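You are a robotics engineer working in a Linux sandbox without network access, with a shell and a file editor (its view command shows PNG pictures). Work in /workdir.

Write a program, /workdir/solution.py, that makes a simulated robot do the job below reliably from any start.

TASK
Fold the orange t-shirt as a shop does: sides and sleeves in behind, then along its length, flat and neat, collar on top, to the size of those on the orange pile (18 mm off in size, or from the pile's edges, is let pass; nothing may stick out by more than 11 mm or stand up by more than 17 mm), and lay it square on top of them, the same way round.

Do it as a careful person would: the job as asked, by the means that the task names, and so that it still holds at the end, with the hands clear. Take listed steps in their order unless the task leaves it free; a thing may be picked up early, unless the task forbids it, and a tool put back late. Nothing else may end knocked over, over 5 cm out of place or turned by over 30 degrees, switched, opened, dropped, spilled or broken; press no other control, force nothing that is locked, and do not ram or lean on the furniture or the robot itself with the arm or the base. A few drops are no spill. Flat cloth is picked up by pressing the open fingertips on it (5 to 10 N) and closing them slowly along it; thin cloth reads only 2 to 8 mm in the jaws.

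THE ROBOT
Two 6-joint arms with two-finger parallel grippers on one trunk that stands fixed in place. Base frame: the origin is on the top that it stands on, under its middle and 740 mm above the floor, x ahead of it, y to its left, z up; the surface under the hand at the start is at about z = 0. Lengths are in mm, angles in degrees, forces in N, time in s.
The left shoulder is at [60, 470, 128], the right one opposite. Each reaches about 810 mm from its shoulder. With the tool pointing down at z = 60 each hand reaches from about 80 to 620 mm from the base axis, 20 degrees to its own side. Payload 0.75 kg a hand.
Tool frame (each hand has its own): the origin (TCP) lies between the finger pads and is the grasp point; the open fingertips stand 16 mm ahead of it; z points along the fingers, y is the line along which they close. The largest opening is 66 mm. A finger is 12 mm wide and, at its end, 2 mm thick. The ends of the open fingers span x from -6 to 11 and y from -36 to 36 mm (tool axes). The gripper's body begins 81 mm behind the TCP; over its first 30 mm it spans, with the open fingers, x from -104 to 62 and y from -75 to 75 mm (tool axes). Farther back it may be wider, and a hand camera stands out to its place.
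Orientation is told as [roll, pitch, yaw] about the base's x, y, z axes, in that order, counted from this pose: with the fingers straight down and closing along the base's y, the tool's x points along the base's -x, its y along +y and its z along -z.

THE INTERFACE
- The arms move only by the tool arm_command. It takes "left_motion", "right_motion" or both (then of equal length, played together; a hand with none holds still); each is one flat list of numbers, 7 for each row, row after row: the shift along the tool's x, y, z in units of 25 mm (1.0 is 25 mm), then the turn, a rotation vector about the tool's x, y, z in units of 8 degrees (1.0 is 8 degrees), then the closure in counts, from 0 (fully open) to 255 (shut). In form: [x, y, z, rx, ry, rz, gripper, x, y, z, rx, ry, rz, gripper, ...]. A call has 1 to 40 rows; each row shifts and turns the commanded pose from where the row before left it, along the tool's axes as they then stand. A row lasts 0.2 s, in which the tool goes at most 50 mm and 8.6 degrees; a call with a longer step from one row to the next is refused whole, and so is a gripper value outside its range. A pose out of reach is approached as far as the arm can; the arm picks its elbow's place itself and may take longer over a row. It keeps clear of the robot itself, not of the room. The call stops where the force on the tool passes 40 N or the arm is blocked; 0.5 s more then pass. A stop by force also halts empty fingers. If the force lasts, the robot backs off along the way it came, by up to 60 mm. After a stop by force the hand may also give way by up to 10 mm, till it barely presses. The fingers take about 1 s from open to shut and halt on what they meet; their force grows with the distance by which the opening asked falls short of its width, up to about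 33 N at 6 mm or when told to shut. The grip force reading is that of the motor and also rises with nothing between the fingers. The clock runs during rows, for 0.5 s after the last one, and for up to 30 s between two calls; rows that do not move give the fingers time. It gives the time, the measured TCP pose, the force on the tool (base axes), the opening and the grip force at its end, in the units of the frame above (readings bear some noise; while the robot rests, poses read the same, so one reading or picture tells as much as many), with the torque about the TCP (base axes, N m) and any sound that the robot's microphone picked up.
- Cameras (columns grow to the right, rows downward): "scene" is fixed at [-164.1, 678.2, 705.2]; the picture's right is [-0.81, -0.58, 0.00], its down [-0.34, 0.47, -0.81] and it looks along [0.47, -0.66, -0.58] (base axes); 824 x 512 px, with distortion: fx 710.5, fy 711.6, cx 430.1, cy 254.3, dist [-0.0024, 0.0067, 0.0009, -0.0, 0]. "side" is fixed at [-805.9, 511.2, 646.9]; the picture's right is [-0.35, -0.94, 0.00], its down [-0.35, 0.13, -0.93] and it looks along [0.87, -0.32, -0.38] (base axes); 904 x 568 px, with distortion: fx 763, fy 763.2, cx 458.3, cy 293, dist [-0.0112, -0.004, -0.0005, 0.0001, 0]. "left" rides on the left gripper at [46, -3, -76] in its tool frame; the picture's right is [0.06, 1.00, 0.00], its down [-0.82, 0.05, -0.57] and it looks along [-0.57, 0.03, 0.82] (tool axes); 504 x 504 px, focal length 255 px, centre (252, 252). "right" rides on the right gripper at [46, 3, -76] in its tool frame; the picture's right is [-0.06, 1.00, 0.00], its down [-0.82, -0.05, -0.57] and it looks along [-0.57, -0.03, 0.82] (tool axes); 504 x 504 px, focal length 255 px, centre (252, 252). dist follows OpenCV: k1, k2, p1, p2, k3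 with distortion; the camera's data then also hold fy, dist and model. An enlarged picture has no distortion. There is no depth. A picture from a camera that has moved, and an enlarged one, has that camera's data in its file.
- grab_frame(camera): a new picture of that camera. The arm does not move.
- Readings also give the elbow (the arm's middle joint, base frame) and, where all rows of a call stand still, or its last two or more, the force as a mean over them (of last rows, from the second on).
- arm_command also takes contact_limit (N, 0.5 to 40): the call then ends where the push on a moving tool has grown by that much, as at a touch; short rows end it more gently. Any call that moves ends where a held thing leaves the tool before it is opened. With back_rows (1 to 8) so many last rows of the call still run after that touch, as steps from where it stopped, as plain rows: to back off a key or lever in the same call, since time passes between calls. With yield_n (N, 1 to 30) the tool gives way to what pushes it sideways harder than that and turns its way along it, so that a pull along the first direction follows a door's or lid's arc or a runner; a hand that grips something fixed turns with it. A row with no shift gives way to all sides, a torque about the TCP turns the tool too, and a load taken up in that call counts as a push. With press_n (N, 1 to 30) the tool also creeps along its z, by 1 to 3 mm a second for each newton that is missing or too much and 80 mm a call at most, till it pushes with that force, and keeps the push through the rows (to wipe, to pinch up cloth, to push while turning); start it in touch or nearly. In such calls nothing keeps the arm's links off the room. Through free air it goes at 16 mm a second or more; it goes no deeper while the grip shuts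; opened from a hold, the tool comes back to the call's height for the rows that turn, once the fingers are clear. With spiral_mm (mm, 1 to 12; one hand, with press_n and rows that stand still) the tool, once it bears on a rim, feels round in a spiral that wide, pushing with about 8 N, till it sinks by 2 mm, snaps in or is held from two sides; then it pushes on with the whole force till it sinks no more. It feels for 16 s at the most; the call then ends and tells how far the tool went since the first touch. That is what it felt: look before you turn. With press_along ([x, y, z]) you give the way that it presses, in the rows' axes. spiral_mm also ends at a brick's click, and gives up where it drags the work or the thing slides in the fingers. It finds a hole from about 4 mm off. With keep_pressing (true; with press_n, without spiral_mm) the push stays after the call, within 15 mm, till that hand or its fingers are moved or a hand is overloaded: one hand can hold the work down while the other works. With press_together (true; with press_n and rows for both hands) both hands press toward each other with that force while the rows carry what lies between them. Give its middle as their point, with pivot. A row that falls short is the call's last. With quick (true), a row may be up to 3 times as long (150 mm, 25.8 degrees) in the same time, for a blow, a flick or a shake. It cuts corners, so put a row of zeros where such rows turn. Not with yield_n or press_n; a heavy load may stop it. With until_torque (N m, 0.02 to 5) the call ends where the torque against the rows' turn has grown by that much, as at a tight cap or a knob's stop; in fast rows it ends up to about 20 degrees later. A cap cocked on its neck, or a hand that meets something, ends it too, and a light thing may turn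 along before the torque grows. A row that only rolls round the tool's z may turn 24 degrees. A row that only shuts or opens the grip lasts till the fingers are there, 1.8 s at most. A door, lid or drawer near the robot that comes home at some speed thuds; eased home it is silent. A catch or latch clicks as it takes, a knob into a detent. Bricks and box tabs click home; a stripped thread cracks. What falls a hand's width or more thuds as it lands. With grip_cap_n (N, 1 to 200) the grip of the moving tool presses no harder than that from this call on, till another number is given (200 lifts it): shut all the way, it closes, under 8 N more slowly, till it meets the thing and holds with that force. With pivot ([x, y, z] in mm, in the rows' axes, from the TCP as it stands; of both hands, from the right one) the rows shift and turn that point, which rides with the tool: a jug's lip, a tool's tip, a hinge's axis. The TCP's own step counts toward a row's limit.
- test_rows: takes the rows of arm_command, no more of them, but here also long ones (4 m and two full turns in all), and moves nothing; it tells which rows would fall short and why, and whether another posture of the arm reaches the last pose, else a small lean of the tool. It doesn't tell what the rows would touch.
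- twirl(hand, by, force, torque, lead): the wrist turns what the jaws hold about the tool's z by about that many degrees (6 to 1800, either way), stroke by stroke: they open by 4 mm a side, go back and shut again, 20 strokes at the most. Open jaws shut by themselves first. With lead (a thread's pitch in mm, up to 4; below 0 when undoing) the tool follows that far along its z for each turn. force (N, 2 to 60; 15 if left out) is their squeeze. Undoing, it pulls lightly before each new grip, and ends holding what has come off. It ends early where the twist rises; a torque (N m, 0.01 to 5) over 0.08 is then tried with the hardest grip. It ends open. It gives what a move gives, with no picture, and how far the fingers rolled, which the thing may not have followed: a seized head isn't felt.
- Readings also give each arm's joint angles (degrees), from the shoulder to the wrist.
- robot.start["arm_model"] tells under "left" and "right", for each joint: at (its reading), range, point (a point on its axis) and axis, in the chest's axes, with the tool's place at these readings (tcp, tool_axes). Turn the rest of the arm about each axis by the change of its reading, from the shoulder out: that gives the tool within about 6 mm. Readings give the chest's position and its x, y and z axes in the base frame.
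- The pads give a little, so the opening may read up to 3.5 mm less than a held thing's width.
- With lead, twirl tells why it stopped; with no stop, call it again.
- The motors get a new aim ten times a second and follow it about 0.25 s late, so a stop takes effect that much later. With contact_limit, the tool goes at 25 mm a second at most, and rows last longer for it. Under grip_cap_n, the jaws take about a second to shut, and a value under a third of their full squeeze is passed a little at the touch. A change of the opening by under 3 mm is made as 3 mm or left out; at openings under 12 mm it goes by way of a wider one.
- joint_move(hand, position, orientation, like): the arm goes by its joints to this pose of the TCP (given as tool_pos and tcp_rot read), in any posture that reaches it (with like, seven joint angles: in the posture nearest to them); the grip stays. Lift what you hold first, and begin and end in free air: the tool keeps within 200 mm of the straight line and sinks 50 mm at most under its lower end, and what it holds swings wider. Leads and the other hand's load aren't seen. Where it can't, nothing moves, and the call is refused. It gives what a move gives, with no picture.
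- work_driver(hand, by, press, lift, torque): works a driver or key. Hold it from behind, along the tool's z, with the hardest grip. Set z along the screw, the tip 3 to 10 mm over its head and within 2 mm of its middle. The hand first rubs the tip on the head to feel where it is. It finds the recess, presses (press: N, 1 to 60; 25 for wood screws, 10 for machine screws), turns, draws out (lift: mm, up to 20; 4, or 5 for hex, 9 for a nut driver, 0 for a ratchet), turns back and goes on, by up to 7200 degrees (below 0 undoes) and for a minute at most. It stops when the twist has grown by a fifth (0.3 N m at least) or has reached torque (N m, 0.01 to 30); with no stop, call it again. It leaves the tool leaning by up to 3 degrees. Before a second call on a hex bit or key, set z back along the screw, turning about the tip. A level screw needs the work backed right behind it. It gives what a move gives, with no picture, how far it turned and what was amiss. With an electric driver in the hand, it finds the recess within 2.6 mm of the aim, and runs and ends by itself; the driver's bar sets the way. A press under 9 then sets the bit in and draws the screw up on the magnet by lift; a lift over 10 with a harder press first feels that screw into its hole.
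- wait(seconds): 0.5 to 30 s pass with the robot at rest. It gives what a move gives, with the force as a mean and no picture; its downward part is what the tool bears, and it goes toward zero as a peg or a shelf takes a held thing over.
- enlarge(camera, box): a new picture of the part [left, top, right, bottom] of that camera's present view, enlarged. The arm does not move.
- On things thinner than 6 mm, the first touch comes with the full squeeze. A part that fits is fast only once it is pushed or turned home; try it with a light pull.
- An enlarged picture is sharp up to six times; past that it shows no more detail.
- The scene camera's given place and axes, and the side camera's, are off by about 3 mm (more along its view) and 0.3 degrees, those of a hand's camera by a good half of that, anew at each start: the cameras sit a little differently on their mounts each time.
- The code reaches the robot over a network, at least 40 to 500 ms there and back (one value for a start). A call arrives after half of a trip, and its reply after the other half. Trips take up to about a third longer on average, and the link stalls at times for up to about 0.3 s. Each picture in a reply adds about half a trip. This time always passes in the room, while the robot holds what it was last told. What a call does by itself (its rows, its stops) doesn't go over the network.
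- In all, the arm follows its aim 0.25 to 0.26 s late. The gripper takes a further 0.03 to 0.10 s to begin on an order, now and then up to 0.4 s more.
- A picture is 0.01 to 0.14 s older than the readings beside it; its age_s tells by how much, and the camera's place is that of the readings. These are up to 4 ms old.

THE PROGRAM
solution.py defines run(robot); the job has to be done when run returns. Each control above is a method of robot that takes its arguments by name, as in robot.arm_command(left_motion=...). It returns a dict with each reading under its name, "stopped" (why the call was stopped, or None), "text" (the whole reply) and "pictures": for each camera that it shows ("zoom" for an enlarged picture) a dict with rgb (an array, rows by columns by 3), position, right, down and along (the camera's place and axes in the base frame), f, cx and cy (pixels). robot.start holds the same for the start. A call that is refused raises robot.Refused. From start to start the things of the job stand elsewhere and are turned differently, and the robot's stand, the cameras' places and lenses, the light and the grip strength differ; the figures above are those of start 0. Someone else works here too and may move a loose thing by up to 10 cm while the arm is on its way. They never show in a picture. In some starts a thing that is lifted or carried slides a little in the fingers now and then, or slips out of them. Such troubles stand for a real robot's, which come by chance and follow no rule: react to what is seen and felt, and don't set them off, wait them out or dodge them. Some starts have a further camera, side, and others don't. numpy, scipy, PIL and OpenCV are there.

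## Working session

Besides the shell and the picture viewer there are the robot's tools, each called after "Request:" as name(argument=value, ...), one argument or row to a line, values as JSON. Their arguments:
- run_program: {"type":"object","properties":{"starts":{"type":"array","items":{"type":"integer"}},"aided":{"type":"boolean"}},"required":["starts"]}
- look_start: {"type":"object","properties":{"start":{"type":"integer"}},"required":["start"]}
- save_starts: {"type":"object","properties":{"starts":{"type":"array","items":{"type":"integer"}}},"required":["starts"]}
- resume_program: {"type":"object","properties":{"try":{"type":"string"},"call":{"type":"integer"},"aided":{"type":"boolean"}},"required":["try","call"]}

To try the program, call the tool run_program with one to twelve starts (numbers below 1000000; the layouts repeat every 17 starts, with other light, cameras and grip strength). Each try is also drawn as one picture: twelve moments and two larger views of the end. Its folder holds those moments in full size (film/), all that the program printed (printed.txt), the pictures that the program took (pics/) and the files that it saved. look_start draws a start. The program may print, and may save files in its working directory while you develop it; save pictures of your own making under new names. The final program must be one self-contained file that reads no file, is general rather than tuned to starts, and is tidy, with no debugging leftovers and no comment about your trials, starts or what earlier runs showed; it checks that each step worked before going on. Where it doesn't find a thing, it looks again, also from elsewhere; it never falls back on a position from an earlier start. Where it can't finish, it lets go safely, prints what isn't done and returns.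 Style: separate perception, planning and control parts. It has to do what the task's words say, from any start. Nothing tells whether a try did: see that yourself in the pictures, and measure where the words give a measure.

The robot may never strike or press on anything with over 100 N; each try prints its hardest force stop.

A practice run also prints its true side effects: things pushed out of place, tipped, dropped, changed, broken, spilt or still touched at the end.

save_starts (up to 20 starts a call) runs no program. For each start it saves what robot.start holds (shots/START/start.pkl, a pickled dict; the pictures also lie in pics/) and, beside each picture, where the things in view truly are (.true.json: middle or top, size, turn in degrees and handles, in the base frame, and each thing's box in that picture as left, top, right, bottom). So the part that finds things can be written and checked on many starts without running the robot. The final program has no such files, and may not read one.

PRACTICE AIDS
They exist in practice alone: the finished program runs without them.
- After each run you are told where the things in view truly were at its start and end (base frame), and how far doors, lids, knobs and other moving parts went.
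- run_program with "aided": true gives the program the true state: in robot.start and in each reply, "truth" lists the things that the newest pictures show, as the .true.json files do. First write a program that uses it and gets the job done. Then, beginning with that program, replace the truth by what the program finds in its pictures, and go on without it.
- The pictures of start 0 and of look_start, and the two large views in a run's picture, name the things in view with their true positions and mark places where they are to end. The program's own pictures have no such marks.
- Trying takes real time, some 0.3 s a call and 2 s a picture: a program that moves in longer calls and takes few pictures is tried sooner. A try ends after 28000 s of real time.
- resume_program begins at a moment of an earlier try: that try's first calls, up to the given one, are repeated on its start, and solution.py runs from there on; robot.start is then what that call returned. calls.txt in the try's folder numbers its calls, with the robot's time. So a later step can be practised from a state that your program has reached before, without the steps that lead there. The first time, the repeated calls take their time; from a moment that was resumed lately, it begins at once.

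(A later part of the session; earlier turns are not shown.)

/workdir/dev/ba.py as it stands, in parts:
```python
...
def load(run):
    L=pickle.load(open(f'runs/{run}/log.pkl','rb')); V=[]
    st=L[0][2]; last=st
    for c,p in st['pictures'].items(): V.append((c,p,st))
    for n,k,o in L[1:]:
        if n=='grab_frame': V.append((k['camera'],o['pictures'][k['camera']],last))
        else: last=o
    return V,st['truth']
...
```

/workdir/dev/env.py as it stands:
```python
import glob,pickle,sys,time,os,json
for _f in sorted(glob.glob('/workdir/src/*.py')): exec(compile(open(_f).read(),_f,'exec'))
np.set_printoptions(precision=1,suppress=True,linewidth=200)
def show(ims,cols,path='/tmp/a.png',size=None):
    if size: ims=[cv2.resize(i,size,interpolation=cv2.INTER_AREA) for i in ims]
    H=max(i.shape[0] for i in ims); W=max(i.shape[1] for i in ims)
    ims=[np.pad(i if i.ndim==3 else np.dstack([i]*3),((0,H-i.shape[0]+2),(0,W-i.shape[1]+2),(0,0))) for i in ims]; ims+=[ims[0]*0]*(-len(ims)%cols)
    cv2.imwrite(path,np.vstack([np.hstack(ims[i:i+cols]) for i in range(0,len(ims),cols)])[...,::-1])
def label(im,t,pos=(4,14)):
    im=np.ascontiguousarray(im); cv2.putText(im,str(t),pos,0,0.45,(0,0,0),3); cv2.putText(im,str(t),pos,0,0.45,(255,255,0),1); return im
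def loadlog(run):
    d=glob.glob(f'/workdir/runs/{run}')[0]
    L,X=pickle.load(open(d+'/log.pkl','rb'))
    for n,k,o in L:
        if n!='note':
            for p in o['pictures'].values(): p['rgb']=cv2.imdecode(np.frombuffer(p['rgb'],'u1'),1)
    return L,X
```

View /tmp/a.png

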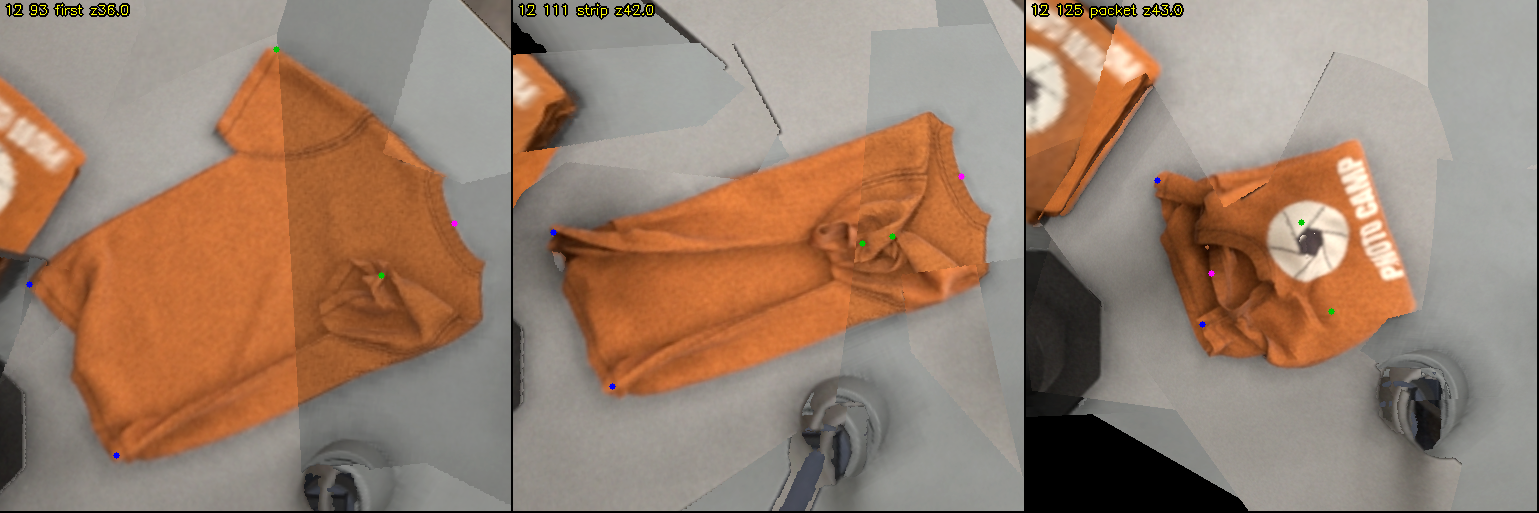

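```bash
cd /workdir; python3 - <<'E'
exec(open('dev/env.py').read())
for r in sorted(glob.glob('runs/012*')+glob.glob('runs/009*')):
    L,X=loadlog(r.split('/')[1])
    last=None; out=[]
    for i,(n,k,o) in enumerate(L):
        if n!='note' and o.get('truth'):
            p=[(x['centre'],x['yaw']) for x in o['truth'] if x['name'].startswith('folded')]
            if len(p)>=2 and (last is None or np.abs(np.array([q[0] for q in p[:2]])-np.array([q[0] for q in last[:2]])).max()>4): out.append((i,p)); last=p
    if len(out)>1 or len(last)!=2: print(r,out)
    names={x['name'] for n,k,o in L if n!='note' and o.get('truth') for x in o['truth']}
print(names)
for s in range(17):
    t=json.load(open(f'shots/{s}/pics/000_scene.true.json'))['things']
    print(s,[(x['name'][:12],x.get('centre'),x.get('yaw')) for x in t if x['name']!='orange t-shirt'])
E
```

```text
runs/009_start43 [(0, [([323.0, -436.0, 31.0], -67.0), ([336.0, -437.0, 10.0], -70.0)]), (105, [([336.0, -437.0, 10.0], -70.0), ([323.0, -436.0, 31.0], -67.0)]), (107, [([323.0, -436.0, 31.0], -67.0), ([336.0, -437.0, 10.0], -70.0)])]
runs/009_start44 [(0, [([319.0, 432.0, 31.0], 81.0), ([311.0, 448.0, 10.0], 78.0)]), (184, [([327.0, 428.0, 31.0], 82.0), ([315.0, 448.0, 10.0], 78.0)])]
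runs/009_start49 [(0, [([304.0, -410.0, 31.0], -69.0), ([317.0, -409.0, 10.0], -72.0)]), (71, [([317.0, -409.0, 10.0], -72.0), ([304.0, -410.0, 31.0], -69.0)]), (84, [([304.0, -410.0, 31.0], -69.0), ([317.0, -409.0, 10.0], -72.0)]), (151, [([317.0, -409.0, 10.0], -72.0), ([304.0, -410.0, 31.0], -69.0)]), (168, [([304.0, -410.0, 31.0], -69.0), ([317.0, -409.0, 10.0], -72.0)]), (182, [([317.0, -409.0, 10.0], -72.0), ([304.0, -410.0, 31.0], -69.0)]), (184, [([304.0, -410.0, 31.0], -69.0), ([317.0, -409.0, 10.0], -72.0)]), (195, [([317.0, -409.0, 10.0], -72.0), ([304.0, -410.0, 31.0], -69.0)]), (211, [([304.0, -410.0, 31.0], -69.0), ([317.0, -409.0, 10.0], -72.0)]), (225, [([317.0, -409.0, 10.0], -72.0), ([304.0, -410.0, 31.0], -69.0)]), (227, [([304.0, -410.0, 31.0], -69.0), ([317.0, -409.0, 10.0], -72.0)])]
runs/009_start60 [(0, [([323.0, -436.0, 31.0], -67.0), ([336.0, -437.0, 10.0], -70.0)]), (78, [([336.0, -437.0, 10.0], -70.0), ([323.0, -436.0, 31.0], -67.0)]), (91, [([323.0, -436.0, 31.0], -67.0), ([336.0, -437.0, 10.0], -70.0)]), (122, [([336.0, -437.0, 10.0], -70.0), ([323.0, -436.0, 31.0], -67.0)]), (134, [([323.0, -436.0, 31.0], -67.0), ([336.0, -437.0, 10.0], -70.0)])]
runs/009_start66 [(0, [([304.0, -410.0, 31.0], -69.0), ([317.0, -409.0, 10.0], -72.0)]), (43, [([317.0, -409.0, 10.0], -72.0), ([304.0, -410.0, 31.0], -69.0)]), (57, [([304.0, -410.0, 31.0], -69.0), ([317.0, -409.0, 10.0], -72.0)]), (85, [([317.0, -409.0, 10.0], -72.0), ([304.0, -410.0, 31.0], -69.0)]), (103, [([304.0, -410.0, 31.0], -69.0), ([317.0, -409.0, 10.0], -72.0)]), (123, [([317.0, -409.0, 10.0], -72.0), ([304.0, -410.0, 31.0], -69.0)]), (136, [([304.0, -410.0, 31.0], -69.0), ([317.0, -409.0, 10.0], -72.0)]), (166, [([317.0, -409.0, 10.0], -72.0), ([304.0, -410.0, 31.0], -69.0)]), (179, [([304.0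, -410.0, 31.0], -69.0), ([317.0, -409.0, 10.0], -72.0)]), (209, [([317.0, -409.0, 10.0], -72.0), ([304.0, -410.0, 31.0], -69.0)]), (222, [([304.0, -410.0, 31.0], -69.0), ([317.0, -409.0, 10.0], -72.0)]), (252, [([317.0, -409.0, 10.0], -72.0), ([304.0, -410.0, 31.0], -69.0)]), (263, [([304.0, -410.0, 31.0], -69.0), ([317.0, -409.0, 10.0], -72.0)])]
runs/009_start77 [(0, [([323.0, -436.0, 31.0], -67.0), ([336.0, -437.0, 10.0], -70.0)]), (63, [([336.0, -437.0, 10.0], -70.0), ([323.0, -436.0, 31.0], -67.0)]), (76, [([323.0, -436.0, 31.0], -67.0), ([336.0, -437.0, 10.0], -70.0)]), (106, [([336.0, -437.0, 10.0], -70.0), ([323.0, -436.0, 31.0], -67.0)]), (119, [([323.0, -436.0, 31.0], -67.0), ([336.0, -437.0, 10.0], -70.0)]), (150, [([336.0, -437.0, 10.0], -70.0), ([323.0, -436.0, 31.0], -67.0)]), (155, [([323.0, -436.0, 31.0], -67.0), ([336.0, -437.0, 10.0], -70.0)]), (189, [([336.0, -437.0, 10.0], -70.0), ([323.0, -436.0, 31.0], -67.0)])]
runs/009_start83 [(0, [([304.0, -410.0, 31.0], -69.0), ([317.0, -409.0, 10.0], -72.0)]), (40, [([317.0, -409.0, 10.0], -72.0), ([304.0, -410.0, 31.0], -69.0)]), (42, [([304.0, -410.0, 31.0], -69.0), ([317.0, -409.0, 10.0], -72.0)]), (71, [([317.0, -409.0, 10.0], -72.0), ([304.0, -410.0, 31.0], -69.0)]), (89, [([304.0, -410.0, 31.0], -69.0), ([317.0, -409.0, 10.0], -72.0)]), (107, [([317.0, -409.0, 10.0], -72.0), ([304.0, -410.0, 31.0], -69.0)]), (125, [([304.0, -410.0, 31.0], -69.0), ([317.0, -409.0, 10.0], -72.0)]), (168, [([317.0, -409.0, 10.0], -72.0), ([304.0, -410.0, 31.0], -69.0)]), (173, [([304.0, -410.0, 31.0], -69.0), ([317.0, -409.0, 10.0], -72.0)])]
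runs/012_start0 [(0, [([115.0, -216.0, 31.0], -113.0), ([121.0, -223.0, 10.0], -116.0)]), (55, [([121.0, -223.0, 10.0], -116.0), ([115.0, -216.0, 31.0], -113.0)]), (57, [([115.0, -216.0, 31.0], -113.0), ([121.0, -223.0, 10.0], -116.0)])]
runs/012_start1 [(0, [([524.0, 236.0, 31.0], 59.0), ([513.0, 244.0, 10.0], 56.0)]), (24, [([513.0, 244.0, 10.0], 56.0), ([524.0, 236.0, 31.0], 59.0)]), (35, [([524.0, 236.0, 31.0], 59.0), ([513.0, 244.0, 10.0], 56.0)]), (58, [([513.0, 244.0, 10.0], 56.0), ([524.0, 236.0, 31.0], 59.0)]), (60, [([524.0, 236.0, 31.0], 59.0), ([513.0, 244.0, 10.0], 56.0)]), (71, [([513.0, 244.0, 10.0], 56.0), ([524.0, 236.0, 31.0], 59.0)]), (81, [([524.0, 236.0, 31.0], 59.0), ([513.0, 244.0, 10.0], 56.0)]), (104, [([513.0, 244.0, 10.0], 56.0), ([524.0, 236.0, 31.0], 59.0)]), (106, [([524.0, 236.0, 31.0], 59.0), ([513.0, 244.0, 10.0], 56.0)]), (123, [([513.0, 244.0, 10.0], 56.0), ([524.0, 236.0, 31.0], 59.0)]), (125, [([524.0, 236.0, 31.0], 59.0), ([513.0, 244.0, 10.0], 56.0)]), (158, [([513.0, 244.0, 10.0], 56.0), ([524.0, 236.0, 31.0], 59.0)]), (163, [([524.0, 236.0, 31.0], 59.0), ([513.0, 244.0, 10.0], 56.0)]), (204, [([513.0, 244.0, 10.0], 56.0), ([524.0, 236.0, 31.0], 59.0)]), (209, [([524.0, 236.0, 31.0], 59.0), ([513.0, 244.0, 10.0], 56.0)]), (215, [([513.0, 244.0, 10.0], 56.0), ([524.0, 236.0, 31.0], 59.0)]), (217, [([524.0, 236.0, 31.0], 59.0), ([513.0, 244.0, 10.0], 56.0)]), (254, [([513.0, 244.0, 10.0], 56.0), ([524.0, 236.0, 31.0], 59.0)]), (256, [([524.0, 236.0, 31.0], 59.0), ([513.0, 244.0, 10.0], 56.0)]), (352, [([556.0, 287.0, 31.0], 63.0), ([538.0, 279.0, 10.0], 59.0)]), (353, [([564.0, 298.0, 31.0], 63.0), ([546.0, 289.0, 10.0], 59.0)])]
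runs/012_start12 [(0, [([335.0, 434.0, 31.0], 53.0), ([326.0, 445.0, 10.0], 50.0)]), (223, [([331.0, 468.0, 31.0], 56.0), ([323.0, 462.0, 10.0], 52.0)])]
runs/012_start13 [(0, [([179.0, -212.0, 31.0], -94.0), ([188.0, -224.0, 10.0], -97.0)]), (44, [([188.0, -224.0, 10.0], -97.0), ([179.0, -212.0, 31.0], -94.0)]), (49, [([179.0, -212.0, 31.0], -94.0), ([188.0, -224.0, 10.0], -97.0)]), (51, [([188.0, -224.0, 10.0], -97.0), ([179.0, -212.0, 31.0], -94.0)]), (59, [([179.0, -212.0, 31.0], -94.0), ([188.0, -224.0, 10.0], -97.0)]), (107, [([188.0, -224.0, 10.0], -97.0), ([179.0, -212.0, 31.0], -94.0)]), (112, [([179.0, -212.0, 31.0], -94.0), ([188.0, -224.0, 10.0], -97.0)]), (118, [([188.0, -224.0, 10.0], -97.0), ([179.0, -212.0, 31.0], -94.0)]), (121, [([179.0, -212.0, 31.0], -94.0), ([188.0, -224.0, 10.0], -97.0)]), (153, [([188.0, -224.0, 10.0], -97.0), ([179.0, -212.0, 31.0], -94.0)]), (160, [([179.0, -212.0, 31.0], -94.0), ([188.0, -224.0, 10.0], -97.0)]), (197, [([188.0, -224.0, 10.0], -97.0), ([179.0, -212.0, 31.0], -94.0)]), (209, [([179.0, -212.0, 31.0], -94.0), ([188.0, -224.0, 10.0], -97.0)]), (230, [([188.0, -224.0, 10.0], -97.0), ([179.0, -212.0, 31.0], -94.0)]), (236, [([179.0, -212.0, 31.0], -94.0), ([188.0, -224.0, 10.0], -97.0)]), (242, [([188.0, -224.0, 10.0], -97.0), ([179.0, -212.0, 31.0], -94.0)]), (253, [([179.0, -212.0, 31.0], -94.0), ([188.0, -224.0, 10.0], -97.0)]), (274, [([188.0, -224.0, 10.0], -97.0), ([179.0, -212.0, 31.0], -94.0)])]
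runs/012_start3 [(0, [([499.0, 359.0, 31.0], 63.0), ([488.0, 367.0, 10.0], 61.0)]), (55, [([488.0, 367.0, 10.0], 61.0), ([499.0, 359.0, 31.0], 63.0)]), (57, [([499.0, 359.0, 31.0], 63.0), ([488.0, 367.0, 10.0], 61.0)]), (97, [([490.0, 367.0, 10.0], 61.0), ([505.0, 360.0, 32.0], 63.0)]), (98, [([505.0, 372.0, 10.0], 62.0), ([522.0, 365.0, 23.0], 64.0)]), (99, [([522.0, 365.0, 31.0], 64.0), ([505.0, 372.0, 10.0], 62.0)]), (111, [([505.0, 372.0, 10.0], 62.0), ([522.0, 365.0, 31.0], 64.0)]), (136, [([522.0, 365.0, 31.0], 64.0), ([505.0, 372.0, 10.0], 62.0)]), (157, [([505.0, 372.0, 10.0], 62.0), ([522.0, 365.0, 31.0], 64.0)]), (168, [([522.0, 365.0, 31.0], 64.0), ([505.0, 372.0, 10.0], 62.0)]), (201, [([505.0, 372.0, 10.0], 62.0), ([522.0, 365.0, 31.0], 64.0)]), (218, [([522.0, 365.0, 31.0], 64.0), ([505.0, 372.0, 10.0], 62.0)]), (228, [([505.0, 372.0, 10.0], 62.0), ([522.0, 365.0, 31.0], 64.0)]), (238, [([522.0, 365.0, 31.0], 64.0), ([505.0, 372.0, 10.0], 62.0)])]
runs/012_start43 [(0, [([323.0, -436.0, 31.0], -67.0), ([336.0, -437.0, 10.0], -70.0)]), (54, [([336.0, -437.0, 10.0], -70.0), ([323.0, -436.0, 31.0], -67.0)]), (56, [([323.0, -436.0, 31.0], -67.0), ([336.0, -437.0, 10.0], -70.0)]), (66, [([336.0, -437.0, 10.0], -70.0), ([323.0, -436.0, 31.0], -67.0)]), (83, [([323.0, -436.0, 31.0], -67.0), ([336.0, -437.0, 10.0], -70.0)]), (99, [([336.0, -437.0, 10.0], -70.0), ([323.0, -436.0, 31.0], -67.0)]), (101, [([323.0, -436.0, 31.0], -67.0), ([336.0, -437.0, 10.0], -70.0)]), (137, [([336.0, -437.0, 10.0], -70.0), ([323.0, -436.0, 31.0], -67.0)]), (146, [([323.0, -436.0, 31.0], -67.0), ([336.0, -437.0, 10.0], -70.0)]), (175, [([336.0, -437.0, 10.0], -70.0), ([323.0, -436.0, 31.0], -67.0)]), (186, [([323.0, -436.0, 31.0], -67.0), ([336.0, -437.0, 10.0], -70.0)]), (217, [([336.0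, -437.0, 10.0], -70.0), ([323.0, -436.0, 31.0], -67.0)]), (230, [([323.0, -436.0, 31.0], -67.0), ([336.0, -437.0, 10.0], -70.0)]), (241, [([336.0, -437.0, 10.0], -70.0), ([323.0, -436.0, 31.0], -67.0)]), (257, [([321.0, -438.0, 31.0], -67.0), ([335.0, -438.0, 10.0], -70.0)]), (274, [([335.0, -438.0, 10.0], -70.0), ([321.0, -438.0, 31.0], -67.0)]), (276, [([321.0, -438.0, 31.0], -67.0), ([335.0, -438.0, 10.0], -70.0)])]
runs/012_start5 [(0, [([273.0, 269.0, 31.0], 102.0), ([260.0, 267.0, 10.0], 99.0)]), (133, [([260.0, 267.0, 10.0], 99.0), ([273.0, 269.0, 31.0], 102.0)]), (139, [([273.0, 269.0, 31.0], 102.0), ([260.0, 267.0, 10.0], 99.0)]), (172, [([260.0, 267.0, 10.0], 99.0), ([273.0, 269.0, 31.0], 102.0)]), (176, [([273.0, 269.0, 31.0], 102.0), ([260.0, 267.0, 10.0], 99.0)])]
runs/012_start6 [(0, [([504.0, 395.0, 31.0], 66.0), ([494.0, 404.0, 10.0], 64.0)]), (246, [([494.0, 404.0, 10.0], 64.0), ([504.0, 395.0, 31.0], 66.0)]), (251, [([504.0, 395.0, 31.0], 66.0), ([494.0, 404.0, 10.0], 64.0)])]
{'orange t-shirt', 'folded orange t-shirt'}
0 [('folded orang', [115.0, -216.0, 31.0], -113.0), ('folded orang', [121.0, -223.0, 10.0], -116.0)]
1 [('folded orang', [524.0, 236.0, 31.0], 59.0), ('folded orang', [513.0, 244.0, 10.0], 56.0)]
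2 [('folded orang', [143.0, -210.0, 31.0], -64.0), ('folded orang', [156.0, -212.0, 10.0], -67.0)]
3 [('folded orang', [499.0, 359.0, 31.0], 63.0), ('folded orang', [488.0, 367.0, 10.0], 61.0)]
4 [('folded orang', [416.0, 351.0, 31.0], 32.0), ('folded orang', [420.0, 367.0, 10.0], 30.0)]
5 [('folded orang', [273.0, 269.0, 31.0], 102.0), ('folded orang', [260.0, 267.0, 10.0], 99.0)]
6 [('folded orang', [504.0, 395.0, 31.0], 66.0), ('folded orang', [494.0, 404.0, 10.0], 64.0)]
7 [('folded orang', [340.0, 419.0, 31.0], 63.0), ('folded orang', [335.0, 425.0, 10.0], 61.0)]
8 [('folded orang', [224.0, 268.0, 31.0], 103.0), ('folded orang', [211.0, 266.0, 10.0], 100.0)]
9 [('folded orang', [323.0, -436.0, 31.0], -67.0), ('folded orang', [336.0, -437.0, 10.0], -70.0)]
10 [('folded orang', [319.0, 432.0, 31.0], 81.0), ('folded orang', [311.0, 448.0, 10.0], 78.0)]
11 [('folded orang', [304.0, 235.0, 31.0], 72.0), ('folded orang', [296.0, 245.0, 10.0], 70.0)]
12 [('folded orang', [335.0, 434.0, 31.0], 53.0), ('folded orang', [326.0, 445.0, 10.0], 50.0)]
13 [('folded orang', [179.0, -212.0, 31.0], -94.0), ('folded orang', [188.0, -224.0, 10.0], -97.0)]
14 [('folded orang', [513.0, 423.0, 31.0], 24.0), ('folded orang', [514.0, 433.0, 10.0], 21.0)]
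15 [('folded orang', [304.0, -410.0, 31.0], -69.0), ('folded orang', [317.0, -409.0, 10.0], -72.0)]
16 [('folded orang', [491.0, 360.0, 31.0], 52.0), ('folded orang', [482.0, 371.0, 10.0], 50.0)]
```

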